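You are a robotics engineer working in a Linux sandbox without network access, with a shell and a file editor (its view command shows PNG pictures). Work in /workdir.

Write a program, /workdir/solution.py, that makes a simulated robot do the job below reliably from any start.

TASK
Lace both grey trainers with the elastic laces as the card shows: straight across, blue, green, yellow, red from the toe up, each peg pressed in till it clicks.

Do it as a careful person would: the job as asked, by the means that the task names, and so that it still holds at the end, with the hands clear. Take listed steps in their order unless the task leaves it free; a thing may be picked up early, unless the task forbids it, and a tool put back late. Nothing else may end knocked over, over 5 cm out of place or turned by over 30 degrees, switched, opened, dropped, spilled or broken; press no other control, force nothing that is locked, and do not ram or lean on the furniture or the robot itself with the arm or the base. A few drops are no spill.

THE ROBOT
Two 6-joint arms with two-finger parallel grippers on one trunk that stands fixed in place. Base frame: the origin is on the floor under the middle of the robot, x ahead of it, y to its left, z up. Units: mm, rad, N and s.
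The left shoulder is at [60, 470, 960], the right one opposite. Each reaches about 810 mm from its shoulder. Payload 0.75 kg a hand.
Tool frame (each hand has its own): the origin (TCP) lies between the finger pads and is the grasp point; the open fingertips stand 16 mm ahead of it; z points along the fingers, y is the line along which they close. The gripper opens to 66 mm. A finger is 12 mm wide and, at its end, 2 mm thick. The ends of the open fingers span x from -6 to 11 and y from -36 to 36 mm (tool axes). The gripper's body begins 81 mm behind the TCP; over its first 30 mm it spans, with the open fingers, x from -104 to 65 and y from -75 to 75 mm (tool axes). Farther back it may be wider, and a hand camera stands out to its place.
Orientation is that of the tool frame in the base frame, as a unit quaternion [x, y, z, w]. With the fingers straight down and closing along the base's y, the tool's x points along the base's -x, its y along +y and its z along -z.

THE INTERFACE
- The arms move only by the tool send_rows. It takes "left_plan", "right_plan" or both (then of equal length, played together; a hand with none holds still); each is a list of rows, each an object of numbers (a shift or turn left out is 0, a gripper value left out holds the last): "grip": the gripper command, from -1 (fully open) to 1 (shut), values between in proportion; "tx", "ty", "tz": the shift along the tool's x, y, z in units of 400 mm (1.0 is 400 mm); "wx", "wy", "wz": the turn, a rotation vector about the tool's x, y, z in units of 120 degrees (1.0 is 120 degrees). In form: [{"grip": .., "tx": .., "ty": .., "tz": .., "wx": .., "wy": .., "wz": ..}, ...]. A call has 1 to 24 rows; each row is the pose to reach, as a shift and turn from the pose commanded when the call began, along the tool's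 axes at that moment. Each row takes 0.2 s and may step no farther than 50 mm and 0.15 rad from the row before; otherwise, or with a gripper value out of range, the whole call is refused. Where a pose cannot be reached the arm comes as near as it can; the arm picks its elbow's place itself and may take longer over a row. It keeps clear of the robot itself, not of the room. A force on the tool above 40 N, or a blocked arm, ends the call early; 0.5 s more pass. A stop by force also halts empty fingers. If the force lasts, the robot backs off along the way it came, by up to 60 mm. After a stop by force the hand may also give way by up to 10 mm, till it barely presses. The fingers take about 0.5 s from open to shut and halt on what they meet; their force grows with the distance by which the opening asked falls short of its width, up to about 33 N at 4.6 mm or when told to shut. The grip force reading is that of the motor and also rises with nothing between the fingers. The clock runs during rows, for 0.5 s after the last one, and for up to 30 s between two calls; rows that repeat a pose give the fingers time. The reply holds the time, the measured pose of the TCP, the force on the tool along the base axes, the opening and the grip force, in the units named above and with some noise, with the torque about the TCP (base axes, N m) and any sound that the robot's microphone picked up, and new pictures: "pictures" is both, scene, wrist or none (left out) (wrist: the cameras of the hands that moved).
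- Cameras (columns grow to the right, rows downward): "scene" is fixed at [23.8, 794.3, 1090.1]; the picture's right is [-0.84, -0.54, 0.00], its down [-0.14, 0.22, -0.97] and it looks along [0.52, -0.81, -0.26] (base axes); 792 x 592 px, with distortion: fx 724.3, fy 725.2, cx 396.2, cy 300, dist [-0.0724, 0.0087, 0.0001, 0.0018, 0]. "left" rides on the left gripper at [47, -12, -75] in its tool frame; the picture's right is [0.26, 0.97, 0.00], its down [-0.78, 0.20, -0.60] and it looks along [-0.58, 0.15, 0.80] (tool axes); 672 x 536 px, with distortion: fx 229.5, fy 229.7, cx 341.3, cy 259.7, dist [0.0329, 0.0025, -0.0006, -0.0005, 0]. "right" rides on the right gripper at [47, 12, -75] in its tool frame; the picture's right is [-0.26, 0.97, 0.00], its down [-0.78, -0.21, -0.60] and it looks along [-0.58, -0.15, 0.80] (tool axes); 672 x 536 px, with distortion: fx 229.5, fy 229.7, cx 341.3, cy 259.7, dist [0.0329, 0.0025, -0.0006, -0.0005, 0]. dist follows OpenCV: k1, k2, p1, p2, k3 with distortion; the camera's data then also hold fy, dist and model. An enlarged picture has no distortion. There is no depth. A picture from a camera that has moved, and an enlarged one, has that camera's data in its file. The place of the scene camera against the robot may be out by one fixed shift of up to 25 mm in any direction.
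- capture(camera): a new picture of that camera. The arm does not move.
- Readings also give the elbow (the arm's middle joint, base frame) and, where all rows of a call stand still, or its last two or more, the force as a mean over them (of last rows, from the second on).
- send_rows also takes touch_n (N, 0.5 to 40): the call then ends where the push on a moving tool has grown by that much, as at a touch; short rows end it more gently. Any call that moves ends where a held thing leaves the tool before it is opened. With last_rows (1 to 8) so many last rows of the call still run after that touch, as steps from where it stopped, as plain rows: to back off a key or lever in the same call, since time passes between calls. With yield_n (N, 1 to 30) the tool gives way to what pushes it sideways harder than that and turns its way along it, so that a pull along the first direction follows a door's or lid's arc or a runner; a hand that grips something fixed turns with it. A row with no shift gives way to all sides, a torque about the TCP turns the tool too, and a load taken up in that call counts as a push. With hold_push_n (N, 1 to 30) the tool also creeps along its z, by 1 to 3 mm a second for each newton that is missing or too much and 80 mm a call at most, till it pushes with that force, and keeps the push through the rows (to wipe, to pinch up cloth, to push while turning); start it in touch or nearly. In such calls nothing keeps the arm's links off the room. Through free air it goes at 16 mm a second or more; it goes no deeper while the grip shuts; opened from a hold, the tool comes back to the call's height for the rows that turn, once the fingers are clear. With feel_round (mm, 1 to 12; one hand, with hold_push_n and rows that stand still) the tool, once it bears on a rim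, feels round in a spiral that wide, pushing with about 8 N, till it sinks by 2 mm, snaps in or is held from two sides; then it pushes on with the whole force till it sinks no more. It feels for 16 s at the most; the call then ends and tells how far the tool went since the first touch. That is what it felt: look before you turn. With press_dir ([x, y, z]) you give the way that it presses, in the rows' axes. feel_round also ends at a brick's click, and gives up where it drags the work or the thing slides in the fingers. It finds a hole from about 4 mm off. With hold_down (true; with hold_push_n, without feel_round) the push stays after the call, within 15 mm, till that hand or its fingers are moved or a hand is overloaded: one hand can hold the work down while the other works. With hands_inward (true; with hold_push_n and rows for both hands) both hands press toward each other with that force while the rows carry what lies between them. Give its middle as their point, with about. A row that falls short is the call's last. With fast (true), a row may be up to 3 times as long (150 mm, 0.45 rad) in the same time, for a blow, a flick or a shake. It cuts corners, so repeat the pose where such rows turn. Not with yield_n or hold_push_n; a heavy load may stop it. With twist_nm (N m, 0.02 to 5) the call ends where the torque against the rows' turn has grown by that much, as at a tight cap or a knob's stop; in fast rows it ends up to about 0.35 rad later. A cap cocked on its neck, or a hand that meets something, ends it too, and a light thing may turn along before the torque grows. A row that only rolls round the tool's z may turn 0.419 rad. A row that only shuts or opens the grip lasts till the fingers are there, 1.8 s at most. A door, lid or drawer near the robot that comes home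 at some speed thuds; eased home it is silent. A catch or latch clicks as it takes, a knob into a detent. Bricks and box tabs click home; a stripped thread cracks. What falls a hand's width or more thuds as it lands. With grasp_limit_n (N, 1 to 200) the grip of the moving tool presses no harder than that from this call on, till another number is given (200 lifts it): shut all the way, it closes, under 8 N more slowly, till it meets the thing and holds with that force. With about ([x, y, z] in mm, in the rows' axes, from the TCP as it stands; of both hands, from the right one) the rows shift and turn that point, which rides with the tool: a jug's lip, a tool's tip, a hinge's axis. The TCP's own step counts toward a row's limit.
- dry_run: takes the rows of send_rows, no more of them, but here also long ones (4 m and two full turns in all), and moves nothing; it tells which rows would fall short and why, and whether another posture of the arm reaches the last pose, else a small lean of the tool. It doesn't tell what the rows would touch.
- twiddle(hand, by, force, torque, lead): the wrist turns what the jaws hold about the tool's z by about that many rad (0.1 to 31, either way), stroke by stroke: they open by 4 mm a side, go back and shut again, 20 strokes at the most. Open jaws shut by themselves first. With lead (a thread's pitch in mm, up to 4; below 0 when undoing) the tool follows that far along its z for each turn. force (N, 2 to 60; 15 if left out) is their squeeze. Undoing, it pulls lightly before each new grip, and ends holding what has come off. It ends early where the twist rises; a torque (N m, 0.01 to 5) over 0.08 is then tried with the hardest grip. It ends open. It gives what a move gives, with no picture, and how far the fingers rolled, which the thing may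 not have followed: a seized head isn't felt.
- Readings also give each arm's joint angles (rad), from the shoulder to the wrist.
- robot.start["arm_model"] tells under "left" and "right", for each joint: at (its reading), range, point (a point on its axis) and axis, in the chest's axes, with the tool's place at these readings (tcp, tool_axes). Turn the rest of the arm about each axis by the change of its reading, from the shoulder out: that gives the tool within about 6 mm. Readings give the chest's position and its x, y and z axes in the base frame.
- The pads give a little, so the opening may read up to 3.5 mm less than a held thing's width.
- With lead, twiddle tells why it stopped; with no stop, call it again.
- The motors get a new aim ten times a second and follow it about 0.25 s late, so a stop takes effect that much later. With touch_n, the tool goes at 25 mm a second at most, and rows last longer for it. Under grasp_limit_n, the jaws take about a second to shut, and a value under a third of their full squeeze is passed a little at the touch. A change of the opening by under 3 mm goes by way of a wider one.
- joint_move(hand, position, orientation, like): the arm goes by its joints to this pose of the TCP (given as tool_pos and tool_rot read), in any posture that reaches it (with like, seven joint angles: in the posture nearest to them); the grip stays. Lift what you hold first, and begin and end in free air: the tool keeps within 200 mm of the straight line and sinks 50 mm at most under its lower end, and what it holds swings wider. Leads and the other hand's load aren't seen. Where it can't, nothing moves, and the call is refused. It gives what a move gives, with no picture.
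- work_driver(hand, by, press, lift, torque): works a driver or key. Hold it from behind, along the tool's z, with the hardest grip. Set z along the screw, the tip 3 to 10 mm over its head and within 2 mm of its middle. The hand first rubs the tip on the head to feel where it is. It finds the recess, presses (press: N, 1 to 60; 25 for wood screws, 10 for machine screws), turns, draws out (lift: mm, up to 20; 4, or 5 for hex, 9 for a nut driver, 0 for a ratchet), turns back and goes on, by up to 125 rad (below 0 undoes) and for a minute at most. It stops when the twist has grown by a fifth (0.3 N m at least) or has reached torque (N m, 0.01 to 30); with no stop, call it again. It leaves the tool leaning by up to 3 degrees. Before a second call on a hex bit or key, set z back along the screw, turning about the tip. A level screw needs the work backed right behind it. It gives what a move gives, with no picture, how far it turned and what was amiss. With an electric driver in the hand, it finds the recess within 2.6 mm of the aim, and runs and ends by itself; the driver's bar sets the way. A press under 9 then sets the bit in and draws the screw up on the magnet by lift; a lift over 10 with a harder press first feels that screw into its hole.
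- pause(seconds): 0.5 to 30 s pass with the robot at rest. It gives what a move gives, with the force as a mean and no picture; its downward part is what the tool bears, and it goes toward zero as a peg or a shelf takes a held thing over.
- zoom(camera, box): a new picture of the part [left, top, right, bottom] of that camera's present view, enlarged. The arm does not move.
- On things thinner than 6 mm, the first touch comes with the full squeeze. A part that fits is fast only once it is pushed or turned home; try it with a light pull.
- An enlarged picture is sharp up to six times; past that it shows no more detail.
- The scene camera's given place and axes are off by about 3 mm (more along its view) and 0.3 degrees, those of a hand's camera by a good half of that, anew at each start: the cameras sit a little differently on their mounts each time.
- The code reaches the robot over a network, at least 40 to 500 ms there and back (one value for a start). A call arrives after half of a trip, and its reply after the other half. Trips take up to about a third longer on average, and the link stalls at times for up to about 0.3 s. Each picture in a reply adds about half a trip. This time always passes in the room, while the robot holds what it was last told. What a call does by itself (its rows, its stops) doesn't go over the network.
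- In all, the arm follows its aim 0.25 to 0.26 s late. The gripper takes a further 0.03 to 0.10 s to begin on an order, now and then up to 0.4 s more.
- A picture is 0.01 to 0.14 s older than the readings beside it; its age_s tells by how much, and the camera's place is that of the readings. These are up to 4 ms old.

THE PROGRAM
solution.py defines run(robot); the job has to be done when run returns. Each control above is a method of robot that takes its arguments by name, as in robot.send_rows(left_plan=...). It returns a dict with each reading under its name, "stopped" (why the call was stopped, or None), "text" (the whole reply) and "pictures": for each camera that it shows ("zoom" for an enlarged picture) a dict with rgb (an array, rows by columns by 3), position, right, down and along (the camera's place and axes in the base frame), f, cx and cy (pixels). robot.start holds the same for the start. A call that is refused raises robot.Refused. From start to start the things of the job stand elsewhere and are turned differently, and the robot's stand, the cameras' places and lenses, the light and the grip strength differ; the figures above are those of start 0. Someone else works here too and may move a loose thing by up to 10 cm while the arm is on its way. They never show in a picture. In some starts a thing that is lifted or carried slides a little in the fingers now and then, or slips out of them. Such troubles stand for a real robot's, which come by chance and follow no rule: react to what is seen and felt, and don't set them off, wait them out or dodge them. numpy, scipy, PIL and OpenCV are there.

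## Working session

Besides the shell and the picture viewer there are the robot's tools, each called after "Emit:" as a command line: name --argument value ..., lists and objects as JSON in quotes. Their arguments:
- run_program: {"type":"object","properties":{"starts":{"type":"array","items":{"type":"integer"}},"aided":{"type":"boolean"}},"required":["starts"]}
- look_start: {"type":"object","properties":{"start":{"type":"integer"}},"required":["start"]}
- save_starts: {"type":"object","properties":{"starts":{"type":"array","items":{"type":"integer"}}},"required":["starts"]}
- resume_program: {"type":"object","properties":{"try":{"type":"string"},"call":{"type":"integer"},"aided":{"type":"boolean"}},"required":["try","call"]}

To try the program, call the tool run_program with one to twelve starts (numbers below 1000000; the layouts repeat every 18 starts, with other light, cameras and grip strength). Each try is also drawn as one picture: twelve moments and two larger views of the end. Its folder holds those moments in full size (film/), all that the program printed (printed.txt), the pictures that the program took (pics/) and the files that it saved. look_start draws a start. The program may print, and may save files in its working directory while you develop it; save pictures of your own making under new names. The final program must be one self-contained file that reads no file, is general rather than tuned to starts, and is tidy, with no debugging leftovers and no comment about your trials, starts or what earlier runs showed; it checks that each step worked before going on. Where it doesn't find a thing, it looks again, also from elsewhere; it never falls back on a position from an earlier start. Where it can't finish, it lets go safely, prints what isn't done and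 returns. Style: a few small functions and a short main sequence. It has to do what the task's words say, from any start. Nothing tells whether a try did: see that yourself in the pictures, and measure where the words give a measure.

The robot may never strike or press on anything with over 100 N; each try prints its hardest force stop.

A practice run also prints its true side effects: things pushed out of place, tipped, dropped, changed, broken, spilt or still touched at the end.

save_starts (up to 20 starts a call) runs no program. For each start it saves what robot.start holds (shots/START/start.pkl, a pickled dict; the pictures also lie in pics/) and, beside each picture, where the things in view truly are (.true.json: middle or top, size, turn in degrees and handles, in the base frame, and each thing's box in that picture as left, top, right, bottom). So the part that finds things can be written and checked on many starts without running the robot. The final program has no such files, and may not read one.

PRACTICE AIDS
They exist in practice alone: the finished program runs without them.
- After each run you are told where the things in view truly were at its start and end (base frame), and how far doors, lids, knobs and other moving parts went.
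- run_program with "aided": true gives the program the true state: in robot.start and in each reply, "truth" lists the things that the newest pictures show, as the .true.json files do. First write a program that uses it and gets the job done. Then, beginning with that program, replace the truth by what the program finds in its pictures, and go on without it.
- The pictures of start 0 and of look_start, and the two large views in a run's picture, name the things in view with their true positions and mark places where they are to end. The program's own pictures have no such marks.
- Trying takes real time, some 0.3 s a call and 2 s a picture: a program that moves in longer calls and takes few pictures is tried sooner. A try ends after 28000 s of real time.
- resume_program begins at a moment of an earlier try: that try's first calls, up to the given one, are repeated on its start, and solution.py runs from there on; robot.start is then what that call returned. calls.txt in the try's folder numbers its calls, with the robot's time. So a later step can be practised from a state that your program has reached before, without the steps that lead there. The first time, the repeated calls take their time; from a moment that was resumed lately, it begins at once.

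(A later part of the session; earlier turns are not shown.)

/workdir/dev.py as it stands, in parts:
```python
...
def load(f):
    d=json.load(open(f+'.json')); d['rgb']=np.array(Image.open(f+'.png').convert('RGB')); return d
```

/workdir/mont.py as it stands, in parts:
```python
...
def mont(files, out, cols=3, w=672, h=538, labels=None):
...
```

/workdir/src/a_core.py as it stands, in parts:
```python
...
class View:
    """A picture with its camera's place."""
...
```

```bash
cd /workdir; cat src/a_core.py
```

```text
import numpy as np
import cv2
from scipy.optimize import least_squares
from scipy.spatial.transform import Rotation

X_AXIS, Y_AXIS, UP = np.eye(3)
TABLE = 740.0
TIP = np.array([3.6, 0.0, 16.0])


class Failed(Exception):
    """A step did not work out."""


def norm(v):
    return np.linalg.norm(v, axis=-1)


def unit(v):
    return np.asarray(v, float) / np.maximum(norm(v), 1e-12)[..., None]


def dot(a, b):
    return (a * b).sum(-1)


def angle(a, b):
    return np.arccos(np.clip(dot(unit(a), unit(b)), -1, 1))


def across(v, axis):
    return unit(v - axis * dot(v, axis)[..., None])


def turn(v):
    v = np.asarray(v, float)
    return Rotation.from_rotvec(v.reshape(-1, 3)).as_matrix().reshape(v.shape + (3,))


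def about(axis, by):
    return turn(np.asarray(by)[..., None] * axis)


def turn_of(R):
    return Rotation.from_matrix(R).as_rotvec()


def apply(R, v):
    return (R @ np.asarray(v, float)[..., None])[..., 0]


def inverse(R):
    return np.swapaxes(R, -1, -2)


def frame(z, x):
    """Axes with this z, and with x as near as can be to this x."""
    z, x = np.broadcast_arrays(unit(z), x)
    x = across(x, z)
    return np.stack([x, np.cross(z, x), z], -1)


def leaning(lean, bearing):
    return np.stack(np.broadcast_arrays(np.sin(lean) * np.cos(bearing), np.sin(lean) * np.sin(bearing), np.cos(lean)), -1)


def grid(*values):
    return [v.ravel() for v in np.meshgrid(*values, indexing='ij')]


class View:
    """A picture with its camera's place."""

    def __init__(self, picture):
        self.rgb, self.f = picture['rgb'], picture['f']
        self.p = np.array(picture['position'], float)
        self.R = Rotation.from_matrix(np.array([picture[k] for k in ('right', 'down', 'along')]).T).as_matrix()
        self.K = np.array([[self.f, 0, picture['cx']], [0, picture.get('fy', self.f), picture['cy']], [0, 0, 1.0]])
        self.dist = np.array(picture.get('dist', np.zeros(5)), float)
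        self.size = np.array(self.rgb.shape[1::-1])
        self.maps = {}

    def pixels(self, X):
        Y = (X - self.p) @ self.R
        x = Y[..., :2] / np.maximum(Y[..., 2:], 1.0)
        r2 = np.minimum(dot(x, x), 6.0)[..., None]
        return x * (1 + self.dist[0] * r2 + self.dist[1] * r2 * r2) * self.K.diagonal()[:2] + self.K[:2, 2]

    def scale(self, X):
        """Pixels to the millimetre at a point."""
        return self.f / np.maximum((X - self.p) @ self.R[:, 2], 1.0)

    def rays(self, uv):
        x = cv2.undistortPoints(np.asarray(uv, float).reshape(-1, 1, 2), self.K, self.dist).reshape(-1, 2)
        return unit(np.c_[x, np.ones(len(x))] @ self.R.T)

    def at_height(self, uv, z):
        d = self.rays(uv)
        return self.p + d * ((z - self.p[2]) / np.minimum(d[:, 2], -0.01))[:, None]


class Arm:
    """One arm: its kinematics, their calibration, its moves and its camera."""
    JOINTS = [0, 1, 3, 4, 5, 6]
    TOOL = frame(X_AXIS, -UP)

    def __init__(self, robot, side):
        self.robot, self.side, self.sign = robot, side, 1 if side == 'left' else -1
        model = robot.start['arm_model'][side]
        points, at = np.array(model['point']), model['at']
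        self.limits = np.array(model['range'])[self.JOINTS]
        self.shoulder = points[1] + np.round(robot.start['chest position'], -1)
        self.upper, self.fore, self.hand = norm(np.diff([points[1], points[3], points[5], model['tcp']], axis=0))
        self.bend = angle(points[3] - points[1], UP) - at[1]
        self.offsets, self.mount = np.zeros(6), np.zeros(6)
        self.grip, self.aim, self.synced = -1.0, None, False
        self.trim = np.zeros((2, 6))
        self.lens = View(self.note(robot.send_rows(**{side + '_plan': [{'tz': 0.0}] * 2}, pictures='wrist'))['pictures'][side])
        self.eye = (self.lens.p - self.p) @ self.R, self.R.T @ self.lens.R

    def forward(self, q):
        q = np.moveaxis(q, -1, 0)
        waist = about(UP, -self.sign * q[0])
        fore = waist @ about(Y_AXIS, q[1] + q[2] - np.pi / 2)
        R = fore @ about(X_AXIS, -self.sign * q[3]) @ about(Y_AXIS, q[4]) @ about(X_AXIS, -self.sign * q[5]) @ self.TOOL
        elbow = self.shoulder + self.upper * leaning(q[1] + self.bend, -self.sign * q[0])
        return elbow + self.fore * fore[..., 0] + self.hand * R[..., 2], R

    def backward(self, p, R):
        w = p - self.hand * R[..., 2] - self.shoulder
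        bearing, d = np.arctan2(w[..., 1], w[..., 0]), norm(w)
        flex = np.arccos(np.clip((d * d - self.upper ** 2 - self.fore ** 2) / (2 * self.upper * self.fore), -1, 1))
        lean = angle(w, UP) - np.arctan2(self.fore * np.sin(flex), self.upper + self.fore * np.cos(flex))
        W = inverse(about(UP, bearing) @ about(Y_AXIS, lean + flex - np.pi / 2)) @ R @ self.TOOL.T
        rolls = np.arctan2(W[..., 1, 0], -W[..., 2, 0]), np.arctan2(W[..., 0, 1], W[..., 0, 2])
        return np.stack([-self.sign * bearing, lean - self.bend, flex + self.bend, -self.sign * rolls[0],
                         np.arccos(np.clip(W[..., 0, 0], -1, 1)), -self.sign * rolls[1]], -1)

    def pose(self, q):
        return self.forward(q + self.offsets)

    def joints(self, p, R):
        return self.backward(p, R) - self.offsets

    def room(self, q):
        """How far these joint angles are from a limit, a stretched elbow or a straight wrist (rad)."""
        low = np.maximum(self.limits[:, 0], [-9, -9, 0.5, -9, 0.2, -9])
        return np.minimum(q - low, self.limits[:, 1] - 0.04 - q).min(-1)

    def note(self, reply):
        self.reply, self.width = reply, reply[self.side + '_grip_width']
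        q = np.array(reply[self.side + '_joint angles'])[self.JOINTS]
        p = self.forward(q + np.vstack([np.zeros(6), 1e-4 * np.eye(6)]))[0]
        J = (p[1:] - p[0]) / 1e-4
        self.q = q + np.linalg.solve(J @ J.T + np.eye(6) * 330 ** 2, J @ (reply[self.side + '_tool_pos'] - p[0]))
        self.p, self.R = self.pose(self.q)
        return reply

    def lag(self, q, way):
        """How far the joints stay from their command, by their weight and friction; way is 1 rising, -1 falling."""
        p, R = self.forward(q)
        reach = norm((p - 110 * R[:, 2] - self.shoulder)[:2])
        rising = np.array([-2.5, 0.01 * reach, 0, -2, -3, -2]) / 1000 + self.trim[0]
        falling = np.array([2.7, 3.5 + 0.061 * reach, 14, 5, 4, 2]) / 1000 + self.trim[1]
        return (rising + falling) / 2 + way * (rising - falling) / 2

    def sync(self):
        """Set the commanded pose anew; only in free air."""
        q = self.q - self.lag(self.q, 0)
        self.aim = p, R = self.forward(q)
        self.note(self.robot.joint_move(hand=self.side, position=list(p), orientation=list(Rotation.from_matrix(R).as_quat()),
                                        like=list(np.insert(q, 2, 0))))
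        self.synced = True

    def send(self, rows, **options):
        rows = [dict(zip(('grip', 'tx', 'ty', 'tz', 'wx', 'wy', 'wz'), map(float, [self.grip, *row]))) for row in rows]
        reply = self.note(self.robot.send_rows(**{self.side + '_plan': rows}, **options))
        if reply['stopped'] or 'measured one' in reply['text'] or 'out of reach' in reply['text']:
            self.aim, self.synced = self.forward(self.q), False
            print('STOP', [l for l in reply['text'].split('\n') if not l.startswith(('left', 'right', 'chest'))], self.q)
            return False
        return True

    def follow(self, path, **options):
        """Pass through these joint angles, aiming off by the joints' lag."""
        aims, way = [], np.zeros(6)
        for before, q in zip([self.q, *path], path):
            way = np.clip(way + (q - before) / 0.001, -1, 1)
            aims.append(q - self.lag(q, way))
        self.way = way
        for first in range(0, len(aims), 24):
            (p0, R0), (p, R) = self.aim, self.forward(np.array(aims[first:first + 24]))
            self.aim = p[-1], R[-1]
            if not self.send(np.c_[(p - p0) @ R0 / 400, turn_of(R0.T @ R) / np.radians(120)], **options):
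                raise Failed('the arm was stopped: ' + str(self.reply['stopped']))
        LOG.append((self.side, self.q, aims[-1], way, path[-1]))

    def line(self, q, p, R, step):
        """The joint angles along a straight move of the tool."""
        p0, R0 = self.pose(q)
        w = turn_of(R @ R0.T)
        n = int(max(norm(p - p0) / step, norm(w) / 0.09)) + 1
        s = np.arange(1, n + 1)[:, None] / n
        return self.joints(p0 + s * (p - p0), turn(s * w) @ R0)

    def smooth(self, q, path):
        return self.room(path).min() > -0.08 and np.abs(np.diff([q, *path], axis=0)).max() < 0.6

    def go(self, p, R, step=25, within=None):
        path = self.line(self.q, p, R, step)
        if not self.smooth(self.q, path):
            raise Failed('a pose is out of reach')
        self.follow(path)
        for _ in range(3 if within else 0):
            if norm(self.p + self.R @ TIP - p - R @ TIP) < within:
                break
            self.follow(path[-1:])

    def swing(self, q, fast=True):
        """Go by the joints."""
        if not self.synced:
            self.sync()
        p, R = self.pose(np.linspace(self.q, q, 41))
        pace = max(norm(np.diff(p, axis=0)).max() / 32, norm(turn_of(inverse(R[1:]) @ R[:-1])).max() / 0.11, np.abs(q - self.q).max() / 40 / 0.15)
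        self.follow([*np.linspace(self.q, q, int(40 * pace / (2.2 if fast else 1)) + 2)[1:], q, q], fast=fast)

    def open_to(self, width, **options):
        self.grip = np.clip(1 - width / 33.0, -1, 1)
        self.send(np.zeros((2, 6)), **options)

    def place(self, view):
        """Move a hand picture's camera from where it is read to where it truly is."""
        if not hasattr(view, 'q'):
            R = view.R @ self.eye[1].T
            view.q = self.backward(view.p - R @ self.eye[0], R)
        view.tool = p, R = self.pose(view.q)
        view.p, view.R = p + R @ (self.eye[0] + self.mount[:3]), R @ turn(self.mount[3:]) @ self.eye[1]
        return view

    def look(self):
        return self.place(View(self.robot.capture(camera=self.side)['pictures'][self.side]))

    def zoom(self, X, radius):
        """An enlarged picture that reaches so far round a point."""
        lens = self.lens
        lens.p, lens.R = self.p + self.R @ self.eye[0], self.R @ self.eye[1]
        half = np.clip(lens.scale(X) * radius, 45, 260) * np.array([1.25, 1])
        uv = np.clip(lens.pixels(X), half, lens.size - half)
        view = self.place(View(self.robot.zoom(camera=self.side, box=[int(v) for v in np.r_[uv - half, uv + half]])['pictures']['zoom']))
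        view.width = self.width
        return view

LOG = []
```

```bash
cd /workdir; cat src/b_peg.py src/c_shoe.py; cat exp_common.py exp.py dev.py mont.py
```

```text
CIRCLE = np.c_[np.cos(np.arange(48) * np.pi / 24), np.sin(np.arange(48) * np.pi / 24)]


def lathe(profile):
    return np.vstack([np.c_[r * CIRCLE, np.full(len(CIRCLE), z)] for r, z in profile])


def head_shape(half=6.0, top=1.4, foot=0.6):
    t = np.linspace(0, np.pi / 2, 4)
    return lathe([(6 - e + e * np.cos(a), s * (half - e + e * np.sin(a))) for s, e in ((-1, top), (1, foot)) for a in t])


HEAD = head_shape()
PIN = lathe([(1.8, 6.0), (1.8, 11.8), (0.7, 14.0)])
PIN_TIP = 14.0


def sample(img, uv):
    uv = np.asarray(uv, np.float32)
    out = cv2.remap(img, uv.reshape(-1, uv.shape[-2], 2), None, cv2.INTER_LINEAR, borderMode=cv2.BORDER_REPLICATE)
    return out.reshape(uv.shape[:-1] + img.shape[2:])


def tint(view, colour):
    """How strongly each pixel has a lace's colour: about 0 for grey and 1 for the lace."""
    if colour not in view.maps:
        r, g, b = cv2.split(cv2.GaussianBlur(view.rgb.astype(np.float32), (0, 0), 0.7))
        if colour == 'blue':
            main, rest, full = b, np.maximum(r, 0.8 * g), 0.6
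        elif colour == 'green':
            main, rest, full = g, np.maximum(r, b), 0.5
        elif colour == 'yellow':
            main, rest, full = g, b + 2 * np.maximum(g - r, 0) + np.maximum(r - 1.8 * g, 0), 0.88
        else:
            main, rest, full = r, np.maximum(g, b), 0.8
        view.maps[colour] = np.clip((main - rest) / (main + 6) / full, 0, 1)
    return view.maps[colour]


def outline(view, shape, centre, axis, count=80):
    """Evenly spread points on the outline of a turned shape: in space, in the picture, and their normals."""
    X = centre + shape @ frame(axis, np.eye(3)[np.abs(axis).argmin()]).T
    uv = view.pixels(X)
    hull = cv2.convexHull(uv.astype(np.float32), returnPoints=False)[:, 0]
    hull = np.r_[hull, hull[0]]
    edges = np.diff(uv[hull], axis=0)
    run = np.r_[0, np.cumsum(np.linalg.norm(edges, axis=1))]
    s = (np.arange(count) + 0.5) / count * run[-1]
    X = np.stack([np.interp(s, run, X[hull, k]) for k in range(3)], 1)
    return X, view.pixels(X), unit(edges[np.searchsorted(run, s) - 1])[:, ::-1] * [1, -1]


def edge_offsets(view, mask, uv, normals, span):
    """How far outside each outline point the coloured patch ends, in pixels (nan where it doesn't)."""
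    steps = np.arange(-span - 4, span + 4.1, 0.5)
    where = uv[:, None] + steps[:, None] * normals[:, None]
    inside = sample(mask, where)
    drop = (inside[:, :-16] + inside[:, 4:-12] - inside[:, 12:-4] - inside[:, 16:]) / 2 + 0.5 * (inside[:, 7:-9] - inside[:, 9:-7])
    k = (drop - 0.2 * np.abs(steps[8:-8]) / span).argmax(1)
    rows = np.arange(len(k))
    colours = sample(view.float, where)[rows[:, None], k[:, None] + np.arange(17)]
    slope = np.linalg.norm(colours[:, 2:] - colours[:, :-2], axis=2)
    weight = np.maximum(slope - 0.6 * slope.max(1, keepdims=True), 0) + 1e-9
    found = steps[k + 8] + (weight * np.arange(-3.5, 3.6, 0.5)).sum(1) / weight.sum(1)
    size = np.array(mask.shape[::-1])
    return np.where((drop[rows, k] > 0.9) & ((uv > 4) & (uv < size - 5)).all(1), found, np.nan)


def fit_head(views, colour, centre, axis, shape=None, prior=None, hidden=None, spans=(2.5, 1.5, 1.0, 0.6, 0.4, 0.4, 0.3, 0.3)):
    """Fit the peg's head to its outlines. Gives middle, axis and the share of the outline that fits."""
    shape = HEAD if shape is None else shape
    for view in views:
        if getattr(view, 'colour', None) != colour:
            view.float, view.mask, view.colour = view.rgb.astype(np.float32), colour_mask(view.rgb, colour).astype(np.float32), colour
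    for span in spans:
        A, b, good = [], [], []
        for view in views:
            X, uv, normals = outline(view, shape, centre, axis)
            scale = view.f / ((centre - view.p) @ view.R[:, 2])
            miss = edge_offsets(view, view.mask, uv, normals, np.ceil(span * scale) + 1) / scale
            if hidden is not None:
                miss[hidden(view, X)] = np.nan
            ok = np.isfinite(miss)
            n = np.stack([((view.pixels(X + 0.1 * e) - uv) * normals).sum(1) for e in np.eye(3)], 1) * 10 / scale
            w = 1 / np.sqrt(1 + (miss[ok] / (0.25 * span)) ** 2) / (0.3 * span)
            A.append(np.c_[n, np.cross(X - centre, n)][ok] * w[:, None])
            b.append(miss[ok] * w)
            good.append(np.exp(-(np.nan_to_num(miss, nan=9) / 0.2) ** 2))
        A.append(np.diag([0.15] * 3 + [4] * 3))
        b.append(np.zeros(6))
        if prior is not None:
            rows, wanted = prior(centre, axis)
            A.append(rows)
            b.append(wanted)
        step = np.linalg.lstsq(np.vstack(A), np.concatenate(b), rcond=None)[0]
        centre, axis = centre + step[:3], turn(step[3:]) @ axis
    return centre, axis, np.mean(good)


def behind_fingers(width):
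    """A test of which points the fingers hide from the hand's camera."""
    def hidden(view, X):
        p, R = view.tool
        x, y, z = np.moveaxis((X[:, None] + unit(view.p - X)[:, None] * np.linspace(0, 60, 61)[:, None] - p) @ R, 2, 0)
        back = TIP + 0.6 - z
        return ((back > 0) & (np.abs(x - 3.6) < 5.6 + 0.36 * back) & (np.abs(y) > width / 2 - 0.5 + 0.02 * back)).any(1)
    return hidden


def held_peg(view, colour, centre, axis, width):
    """The pose of a gripped peg in the tool's axes, searched for round a guess."""
    p, R = view.tool
    y = R[:, 1]

    def gripped(c, a):
        return np.array([np.r_[y, 0, 0, 0] / 0.3, np.r_[0, 0, 0, np.cross(a, y)] / 0.03]), -np.array([(c - p) @ y / 0.3, a @ y / 0.03])
    fits = [fit_head([view], colour, p + R @ (centre + [dx, 0, 0]), R @ turn([0, pitch, 0]) @ axis, prior=gripped)
            for dx in (-4, 0, 4) for pitch in (-0.25, 0, 0.25)]
    c, a, quality = max(fits, key=lambda fit: fit[2])
    return R.T @ (c - p), R.T @ a, quality


# A left shoe's eyelets, pair by pair from the toe, outer one first (x to the toe, y to the left), and their axes.
EYELET_HEIGHT = 77.0
EYELETS = np.array([[37.2, 25.6, -6.7], [37.2, -25.7, -6.8], [12.2, 27.5, -1.7], [12.4, -27.3, -1.8],
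                    [-12.5, 28.6, 3.2], [-12.0, -28.55, 2.9], [-37.55, 29.75, 7.8], [-36.9, -29.9, 6.8]])
EYELET_AXES = unit([[.32, -.04, .95], [.32, .03, .95], [.22, .12, .97], [.21, -.14, .97],
                    [.26, .2, .945], [.22, -.25, .94], [.19, .36, .91], [.14, -.53, .84]])
HOLE = 2.25


def fit_disc(grey, centre, shape):
    """The ellipse that bounds a dark disc in a lighter ring, or None."""
    radii = np.linspace(0.3, 1.7, 29)
    for _ in range(3):
        spokes = CIRCLE @ shape.T
        profile = sample(grey, centre + radii[:, None] * spokes[:, None])
        dark, light = np.median(profile[:, :4]), np.median(profile[:, 19:27], axis=1)
        if np.percentile(light, 15) < 1.45 * dark:
            return None
        level = (dark + np.minimum(light, np.median(light))) / 2
        k, j = np.maximum((profile > level[:, None]).argmax(1), 1), np.arange(len(CIRCLE))
        r = radii[k - 1] + 0.05 * np.clip((level - profile[j, k - 1]) / (profile[j, k] - profile[j, k - 1] + 1e-6), 0, 1)
        centre, (a, b), t = cv2.fitEllipse((centre + r[:, None] * spokes).astype(np.float32))
        if not 0.5 < a <= b < 200:
            return None
        centre, shape = np.array(centre), about(UP, np.radians(t))[:2, :2] * [a / 2, b / 2]
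    return (centre, shape) if r.std() < 0.05 + 0.25 / a else None


def dark_discs(rgb, radius):
    """Middles and radii of the dark discs of about this radius (pixels) that lie on something grey."""
    colour = rgb.astype(np.float32)
    grey = cv2.GaussianBlur(colour.mean(2), (0, 0), 0.6) + 8
    found = []
    for level in np.geomspace(16, 150, 18):
        _, labels, stats, centres = cv2.connectedComponentsWithStats((grey < level).astype(np.uint8), connectivity=4)
        area = stats[:, 4]
        for i in np.flatnonzero((area > 0.4 * radius ** 2) & (area < 9 * radius ** 2) & (area > 0.4 * stats[:, 2] * stats[:, 3])):
            x, y, w, h = stats[i, :4]
            if i == 0 or any(norm(centres[i] - c) < max(2, min(w, h) / 2) for c, _ in found):
                continue
            spread, axes = np.linalg.eigh(np.cov(np.argwhere(labels[y:y + h, x:x + w] == i)[:, ::-1].T, bias=True) + np.eye(2) / 12)
            if spread[0] > 0.06 * spread[1] and area[i] > 0.88 * 4 * np.pi * np.sqrt(spread.prod()):
                disc = fit_disc(grey, centres[i], axes * 2 * np.sqrt(spread))
                if disc:
                    found.append(disc)
    around = [np.median(sample(colour, c + 3.0 * CIRCLE @ shape.T), axis=0) for c, shape in found]
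    return np.array([[*c, np.linalg.norm(shape, 2)] for (c, shape), (r, _, b) in zip(found, around) if b > 0.7 * r]).reshape(-1, 3)


class Shoe:
    def __init__(self, sign, p, R):
        self.sign, self.p, self.R = sign, np.array(p, float), R

    def eyelets(self):
        return self.p + (EYELETS * [1, self.sign, 1]) @ self.R.T

    def axes(self):
        return (EYELET_AXES * [1, self.sign, 1]) @ self.R.T

    def discs(self, view):
        if 'discs' not in view.maps:
            discs = dark_discs(view.rgb, HOLE * view.scale(self.p))
            size = discs[:, 2] / HOLE / view.scale(view.at_height(discs[:, :2], self.p[2])) if len(discs) else discs[:, 2]
            view.maps['discs'] = discs[(size > 0.6) & (size < 1.7), :2]
        return view.maps['discs']

    def match(self, view, within):
        """The numbers and pixels of the eyelets that show near where they are expected."""
        seen = self.discs(view)
        near = norm(view.pixels(self.eyelets())[:, None] - seen) < within * view.scale(self.eyelets())[:, None]
        ks = np.flatnonzero(near.sum(1) == 1)
        return ks, seen[np.nonzero(near[ks])[1]]

    def search(self, view):
        """All full patterns of eyelets in a picture: for each, its middle and its eyelets' numbers and pixels."""
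        seen = self.discs(view)
        if len(seen) < 7:
            return []
        P, M = (view.at_height(uv, self.p[2])[:, :2] @ [1, 1j] for uv in (seen, view.pixels(self.eyelets())))
        i, j, row = grid(range(len(P)), range(len(P)), [0, 2, 4, 6])
        ratio = (P[i] - P[j]) / (M[row] - M[row + 1])
        ok = (np.abs(np.abs(ratio) - 1) < 0.2) & (np.abs(np.angle(ratio)) < 1.2)
        guesses = P[i[ok], None] + ratio[ok, None] * (M - M[row[ok], None])
        misses = np.abs(guesses[..., None] - P)
        patterns = []
        for miss in sorted(misses, key=lambda m: np.minimum(m.min(1), 7).sum()):
            ks = np.flatnonzero(miss.min(1) < 7)
            which = miss.argmin(1)[ks]
            if len(ks) >= 7 and all(abs(P[which].mean() - middle) > 60 for middle, _, _ in patterns):
                patterns.append((P[which].mean(), ks, seen[which]))
        return patterns

    def fit(self, view, ks, seen, shift, spin):
        """Move the shoe so that its eyelets lie where a picture shows them; gives the miss that remains (mm)."""
        model, scale = self.eyelets()[ks] - self.p, view.scale(self.p)

        def misses(x):
            return np.r_[(view.pixels(self.p + x[:3] + model @ turn(x[3:]).T) - seen).ravel() / scale / 0.15, x / [shift, shift, 0.7, 0.004, 0.004, spin]]
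        found = least_squares(misses, np.zeros(6), x_scale=[1, 1, 1, .01, .01, .01])
        self.p, self.R = self.p + found.x[:3], turn(found.x[3:]) @ self.R
        return np.abs(found.fun[:-6]).max() * 0.15


def bearing_to(a, b):
    return np.arctan2(b[1] - a[1], b[0] - a[0])


def view_pose(arm, X, distance, lean, side=0.0, roll=0.0):
    """Joint angles that put a point in plain view. The hand leans back to its shoulder, or so far to the side of it."""
    back = leaning(lean + np.arange(0.01, 0.7, 0.08), bearing_to(X, arm.shoulder) + arm.sign * side)
    R = frame(-back, -UP) @ about(UP, arm.sign * roll)
    q = arm.joints(X - apply(R, [15 - 0.12 * (distance - 100), 0, distance]), R)
    return next(iter(q[arm.room(q) > 0.1]), None)


def park(arm):
    arm.swing(arm.joints(np.array([340, arm.sign * 430, 1000.0]), frame(-leaning(0.3, np.pi), -X_AXIS)))


def find_shoes(arms):
    """The left and the right shoe."""
    shoes = []
    for x, y in ((470, 80), (400, 80), (540, 80), (440, 170), (440, 0), (520, 170), (520, 0), (340, 80)):
        for arm in arms:
            X = np.array([x, arm.sign * y, TABLE + EYELET_HEIGHT])
            arm.swing(view_pose(arm, X, 200, 0.2, 0.3))
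            view = arm.zoom(X, 140)
            park(arm)
            for _, ks, seen in Shoe(1, X, np.eye(3)).search(view):
                shoe = Shoe(1, X, np.eye(3))
                shoe.fit(view, ks, seen, 300, 1)
                if all(norm(shoe.p - other.p) > 80 for other in shoes):
                    shoes.append(shoe)
            if len(shoes) == 2:
                shoes.sort(key=lambda shoe: -shoe.p[1])
                shoes[1].sign = -1
                return shoes
    raise Failed('the two shoes were not found')


def calibrate(arm, shoe):
    """Look at the eyelets from many sides, and fit the joints' offsets and the camera's seat to what is seen."""
    sights = []

    def misses(x):
        arm.offsets, arm.mount = np.r_[0, x[:5]], x[5:11]
        shoe.p, shoe.R = x[11:14], turn(x[14:])
        found = [(arm.place(view).pixels(shoe.eyelets()[ks]) - seen).ravel() / view.scale(shoe.p) / 0.15 for view, ks, seen in sights]
        return np.r_[np.concatenate(found), x[:11] / [.005, .005, .04, .04, .04, 1.5, 1.5, 1.5, .003, .003, .003], (x[13] - TABLE - EYELET_HEIGHT) / 2, x[14:16] / 0.01]
    x = np.r_[np.zeros(11), shoe.p, turn_of(shoe.R)]
    for lean, side, roll, distance in ((.35, 0, 0, 120), (.55, -.8, 0, 70), (.45, -.3, -1.5, 100), (.75, -.6, np.pi, 90), (.4, -.9, np.pi, 60),
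                                       (.5, .8, 0, 110), (.45, .3, 1.5, 70), (.75, .6, np.pi, 70), (.5, 1.0, np.pi, 110)):
        q = view_pose(arm, shoe.p, distance, lean, side, roll)
        if q is None:
            print('skip', lean, side, roll, q)
            continue
        arm.swing(q)
        view = arm.zoom(shoe.p, 65)
        patterns = shoe.search(view)
        patterns = [pattern for pattern in patterns if abs(pattern[0] - shoe.p[:2] @ [1, 1j]) < 70]
        if len(patterns) == 1:
            sights.append((view, *patterns[0][1:]))
            x = least_squares(misses, x, x_scale='jac', loss='soft_l1', f_scale=2, max_nfev=12).x
            miss = misses(x)
            arm.note(arm.reply)
        else:
            print('no pattern', lean, side, roll, len(patterns))
    print('calibrated', arm.side, len(sights), miss.std() * 0.15, x[:5] * 1000, x[5:8], x[8:11] * 1000, shoe.p, np.degrees(x[14:]))

import pickle, time
np.set_printoptions(suppress=True, linewidth=200, precision=2)
KEEP, TAG = [], ['']
def keeping(f):
    def g(self, *a, **k):
        v = f(self, *a, **k)
        import sys
        KEEP.append(dict(tag=TAG[0], by=sys._getframe(1).f_code.co_name, side=self.side, p=v.p, R=v.R, tool=v.tool, q=v.q, armq=self.q, width=self.width, args=a, time=self.reply['time_s']))
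        return v
    return g
Arm.zoom, Arm.look = keeping(Arm.zoom), keeping(Arm.look)
def dump(**more):
    pickle.dump(dict(views=KEEP, moves=LOG, **more), open('log.pkl', 'wb'))
def patches(view, colour):
    t = tint(view, colour)
    n, labels, stats, centres = cv2.connectedComponentsWithStats((t > dict(blue=.3, green=.35, yellow=.72, red=.68)[colour]).astype(np.uint8))
    if n < 2: return []
    X = view.at_height(centres[1:], 748); area = stats[1:, 4] / view.scale(X) ** 2
    return [(a, x) for a, x in zip(area, X) if 25 < a < 1200]
def run(robot):
    t0 = time.process_time()
    arms = [Arm(robot, s) for s in ('left', 'right')]; out = {}
    for A in arms: park(A)
    try:
      for A, shoe in zip(arms, find_shoes(arms)):
        calibrate(A, shoe)
        out[A.side] = dict(offsets=A.offsets, mount=A.mount, p=shoe.p, R=shoe.R, eye=A.eye)
        TAG[0] = 'survey'; views = []
        for x, y, lean in ((290, 250, 0.0), (520, 280, 0.15)):
            A.swing(view_pose(A, np.array([x, A.sign * y, 740.]), 250, lean, 0.5)); views.append(A.look())
        for colour in ('blue', 'green', 'yellow', 'red'):
            TAG[0] = colour
            c = [(a, x) for v in views for a, x in patches(v, colour) if 150 < x[0] < shoe.p[0] + 190 and -10 < A.sign * (x[1] - shoe.p[1]) < 450]
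            if not c: print('no', colour); continue
            X = max(c, key=lambda c: c[0])[1]
            for lean, side, roll in ((.3, -.6, 0), (.5, .6, 0)):
                q = view_pose(A, X, 120, lean, side, roll)
                if q is not None:
                    try: A.swing(q)
                    except Failed: print('to', q)
                    A.zoom(X, 55)
                else: print('cannot view', colour, X)
        park(A)
    finally:
        dump(out=out); print('cpu', time.process_time() - t0)
import pickle,sys,glob,json,os
exec(open('/workdir/src/a_core.py').read()); [exec(open(f).read(),globals()) for f in sorted(glob.glob('/workdir/src/*.py'))[1:]]
from mont import mont
np.set_printoptions(suppress=True,linewidth=200,precision=2)
class Fake:
    def send_rows(s,**k): return s.start
    def __init__(s,n): s.start=pickle.load(open(f'/workdir/shots/{n}/start.pkl','rb'))
def draw_peg(view,c,a,im=None,col=(255,0,255)):
    im=view.rgb.copy() if im is None else im
    for sh,n in ((HEAD,60),(PIN,30)):
        for u in outline(view,sh,c,a,n)[1]: cv2.circle(im,(int(u[0]*16),int(u[1]*16)),16,col,-1,cv2.LINE_AA,4)
    return im
def crop(im,view,c,r=22):
    u=view.pixels(c); h=int(r*view.f/((c-view.p)@view.R[:,2]))
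    return cv2.getRectSubPix(im,(int(2.5*h),2*h),(float(u[0]),float(u[1])))
from PIL import Image
def load(f):
    d=json.load(open(f+'.json')); d['rgb']=np.array(Image.open(f+'.png').convert('RGB')); return d
import sys, cv2, numpy as np
def mont(files, out, cols=3, w=672, h=538, labels=None):
    ims=[]
    for i,f in enumerate(files):
        im=cv2.imread(f) if isinstance(f,str) else f[...,::-1].copy()
        s=min(w/im.shape[1],h/im.shape[0])
        im=cv2.resize(im,None,fx=s,fy=s,interpolation=cv2.INTER_AREA if s<1 else cv2.INTER_CUBIC)
        c=np.zeros((h,w,3),np.uint8); c[:im.shape[0],:im.shape[1]]=im[:h,:w]
        lab=labels[i] if labels else (f.split('/')[-1][:-4] if isinstance(f,str) else str(i))
        cv2.putText(c,str(lab),(4,16),0,0.5,(0,255,255),1)
        ims.append(c)
    while len(ims)%cols: ims.append(np.zeros((h,w,3),np.uint8))
    cv2.imwrite(out,np.vstack([np.hstack(ims[i:i+cols]) for i in range(0,len(ims),cols)]))
if __name__=='__main__':
    cols=int(sys.argv[2]); w=int(sys.argv[3])
    mont(sys.argv[4:],sys.argv[1],cols,w,int(w*0.8))
```

```bash
cd /workdir; ls runs/016_start1 runs/016_start1/pics | head -120; python3 - <<'E'
import pickle,numpy as np
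d=pickle.load(open('runs/016_start1/log.pkl','rb')) if __import__('os').path.exists('runs/016_start1/log.pkl') else None
print([(v['tag'],v['by'],v['side']) for v in d['views']])
E
```

```text
runs/016_start1:
calls.txt
film
film.png
log.pkl
pics
printed.txt
solution.py

runs/016_start1/pics:
000_left.json
000_left.png
000_right.json
000_right.png
000_scene.json
000_scene.png
001_left.json
001_left.png
002_right.json
002_right.png
010_zoom.json
010_zoom.png
013_zoom.json
013_zoom.png
017_zoom.json
017_zoom.png
020_zoom.json
020_zoom.png
022_zoom.json
022_zoom.png
025_zoom.json
025_zoom.png
027_zoom.json
027_zoom.png
029_zoom.json
029_zoom.png
032_zoom.json
032_zoom.png
034_zoom.json
034_zoom.png
036_zoom.json
036_zoom.png
039_left.json
039_left.png
042_left.json
042_left.png
044_zoom.json
044_zoom.png
047_zoom.json
047_zoom.png
049_zoom.json
049_zoom.png
052_zoom.json
052_zoom.png
054_zoom.json
054_zoom.png
057_zoom.json
057_zoom.png
059_zoom.json
059_zoom.png
062_zoom.json
062_zoom.png
065_zoom.json
065_zoom.png
068_zoom.json
068_zoom.png
070_zoom.json
070_zoom.png
073_zoom.json
073_zoom.png
075_zoom.json
075_zoom.png
077_zoom.json
077_zoom.png
080_zoom.json
080_zoom.png
082_zoom.json
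082_zoom.png
084_zoom.json
084_zoom.png
087_right.json
087_right.png
089_right.json
089_right.png
091_zoom.json
091_zoom.png
094_zoom.json
094_zoom.png
096_zoom.json
096_zoom.png
099_zoom.json
099_zoom.png
101_zoom.json
101_zoom.png
103_zoom.json
103_zoom.png
106_zoom.json
106_zoom.png
108_zoom.json
108_zoom.png
[('', 'find_shoes', 'left'), ('', 'find_shoes', 'right'), ('', 'calibrate', 'left'), ('', 'calibrate', 'left'), ('', 'calibrate', 'left'), ('', 'calibrate', 'left'), ('', 'calibrate', 'left'), ('', 'calibrate', 'left'), ('', 'calibrate', 'left'), ('', 'calibrate', 'left'), ('', 'calibrate', 'left'), ('survey', 'run', 'left'), ('survey', 'run', 'left'), ('blue', 'run', 'left'), ('blue', 'run', 'left'), ('green', 'run', 'left'), ('green', 'run', 'left'), ('yellow', 'run', 'left'), ('yellow', 'run', 'left'), ('red', 'run', 'left'), ('red', 'run', 'left'), ('red', 'calibrate', 'right'), ('red', 'calibrate', 'right'), ('red', 'calibrate', 'right'), ('red', 'calibrate', 'right'), ('red', 'calibrate', 'right'), ('red', 'calibrate', 'right'), ('red', 'calibrate', 'right'), ('red', 'calibrate', 'right'), ('red', 'calibrate', 'right'), ('survey', 'run', 'right'), ('survey', 'run', 'right'), ('blue', 'run', 'right'), ('blue', 'run', 'right'), ('green', 'run', 'right'), ('green', 'run', 'right'), ('yellow', 'run', 'right'), ('yellow', 'run', 'right'), ('red', 'run', 'right'), ('red', 'run', 'right')]
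```

View /workdir/start0/pics/000_scene.png

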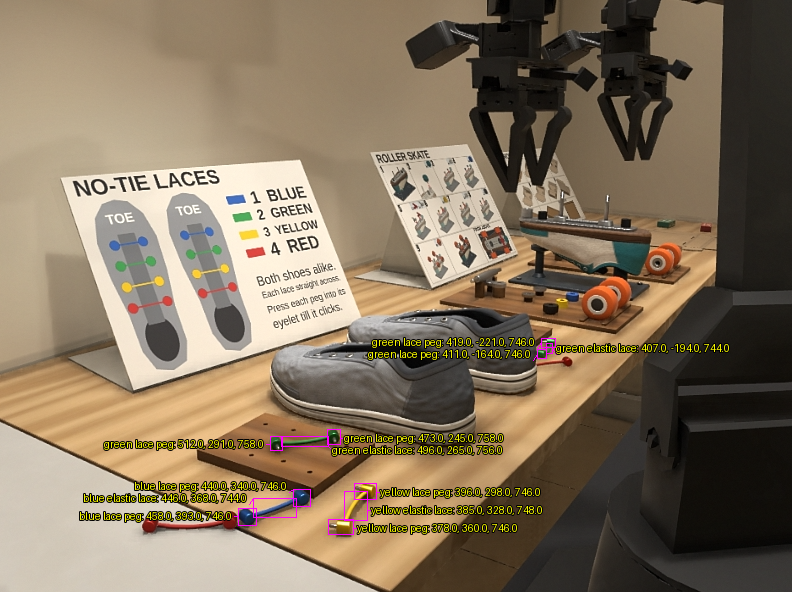

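```bash
cd /workdir; cat > data.py <<'E'
from dev import *
def run_views(run):
    d=pickle.load(open(f'{run}/log.pkl','rb'))
    files=[f[:-4] for f in sorted(glob.glob(f'{run}/pics/*.png')) if not os.path.basename(f).startswith('000')][2:]
    out=[]
    for k,f in zip(d['views'],files):
        out.append((k,f))
    return d,out
def view_of(k,f):
    v=View(load(f)); v.p,v.R,v.tool,v.q,v.width=k['p'],k['R'],k['tool'],k['q'],k['width']; return v
E
python3 - <<'E'
from data import *
fs=[];lab=[]
for n in (1,2,3):
    d,vs=run_views(f'runs/016_start{n}')
    for k,f in vs:
        if k['tag']=='survey': fs.append(f+'.png'); lab.append(f'{n} {k["side"]}')
mont(fs,'v/a.png',4,500,400,lab)
E
```

```text
(no output)
```

View /workdir/v/a.png

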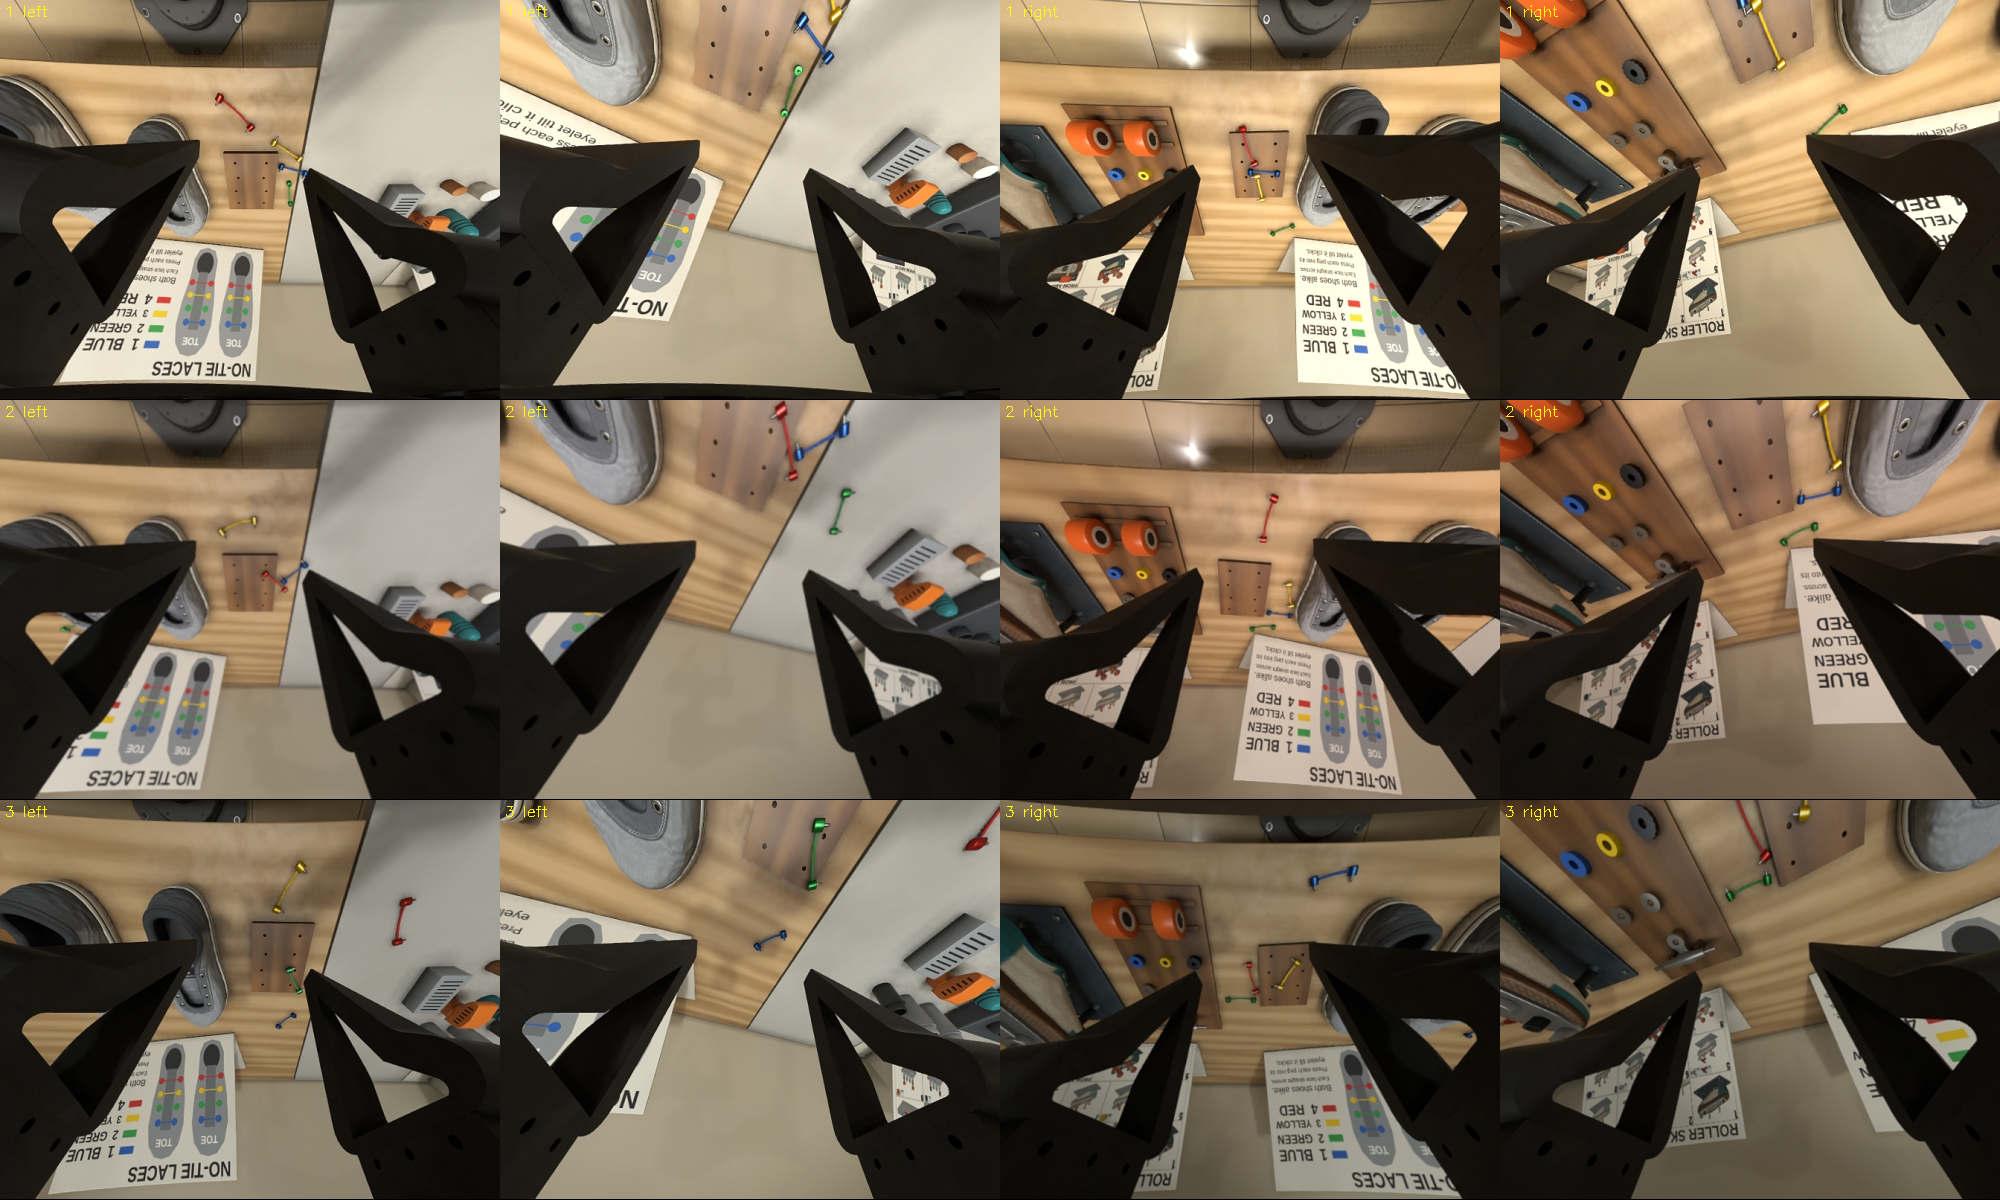

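```bash
cd /workdir; python3 - <<'E'
from data import *
fs=[];lab=[]
for n in (1,2):
    d,vs=run_views(f'runs/016_start{n}')
    for k,f in vs:
        if k['by']=='run' and k['tag']!='survey': fs.append(f+'.png'); lab.append(f'{n} {k["side"]} {k["tag"]}')
mont(fs,'v/a.png',8,250*1,200,lab)
mont(fs[:16],'v/a.png',4,500,400,lab)
E
```

```text
(no output)
```

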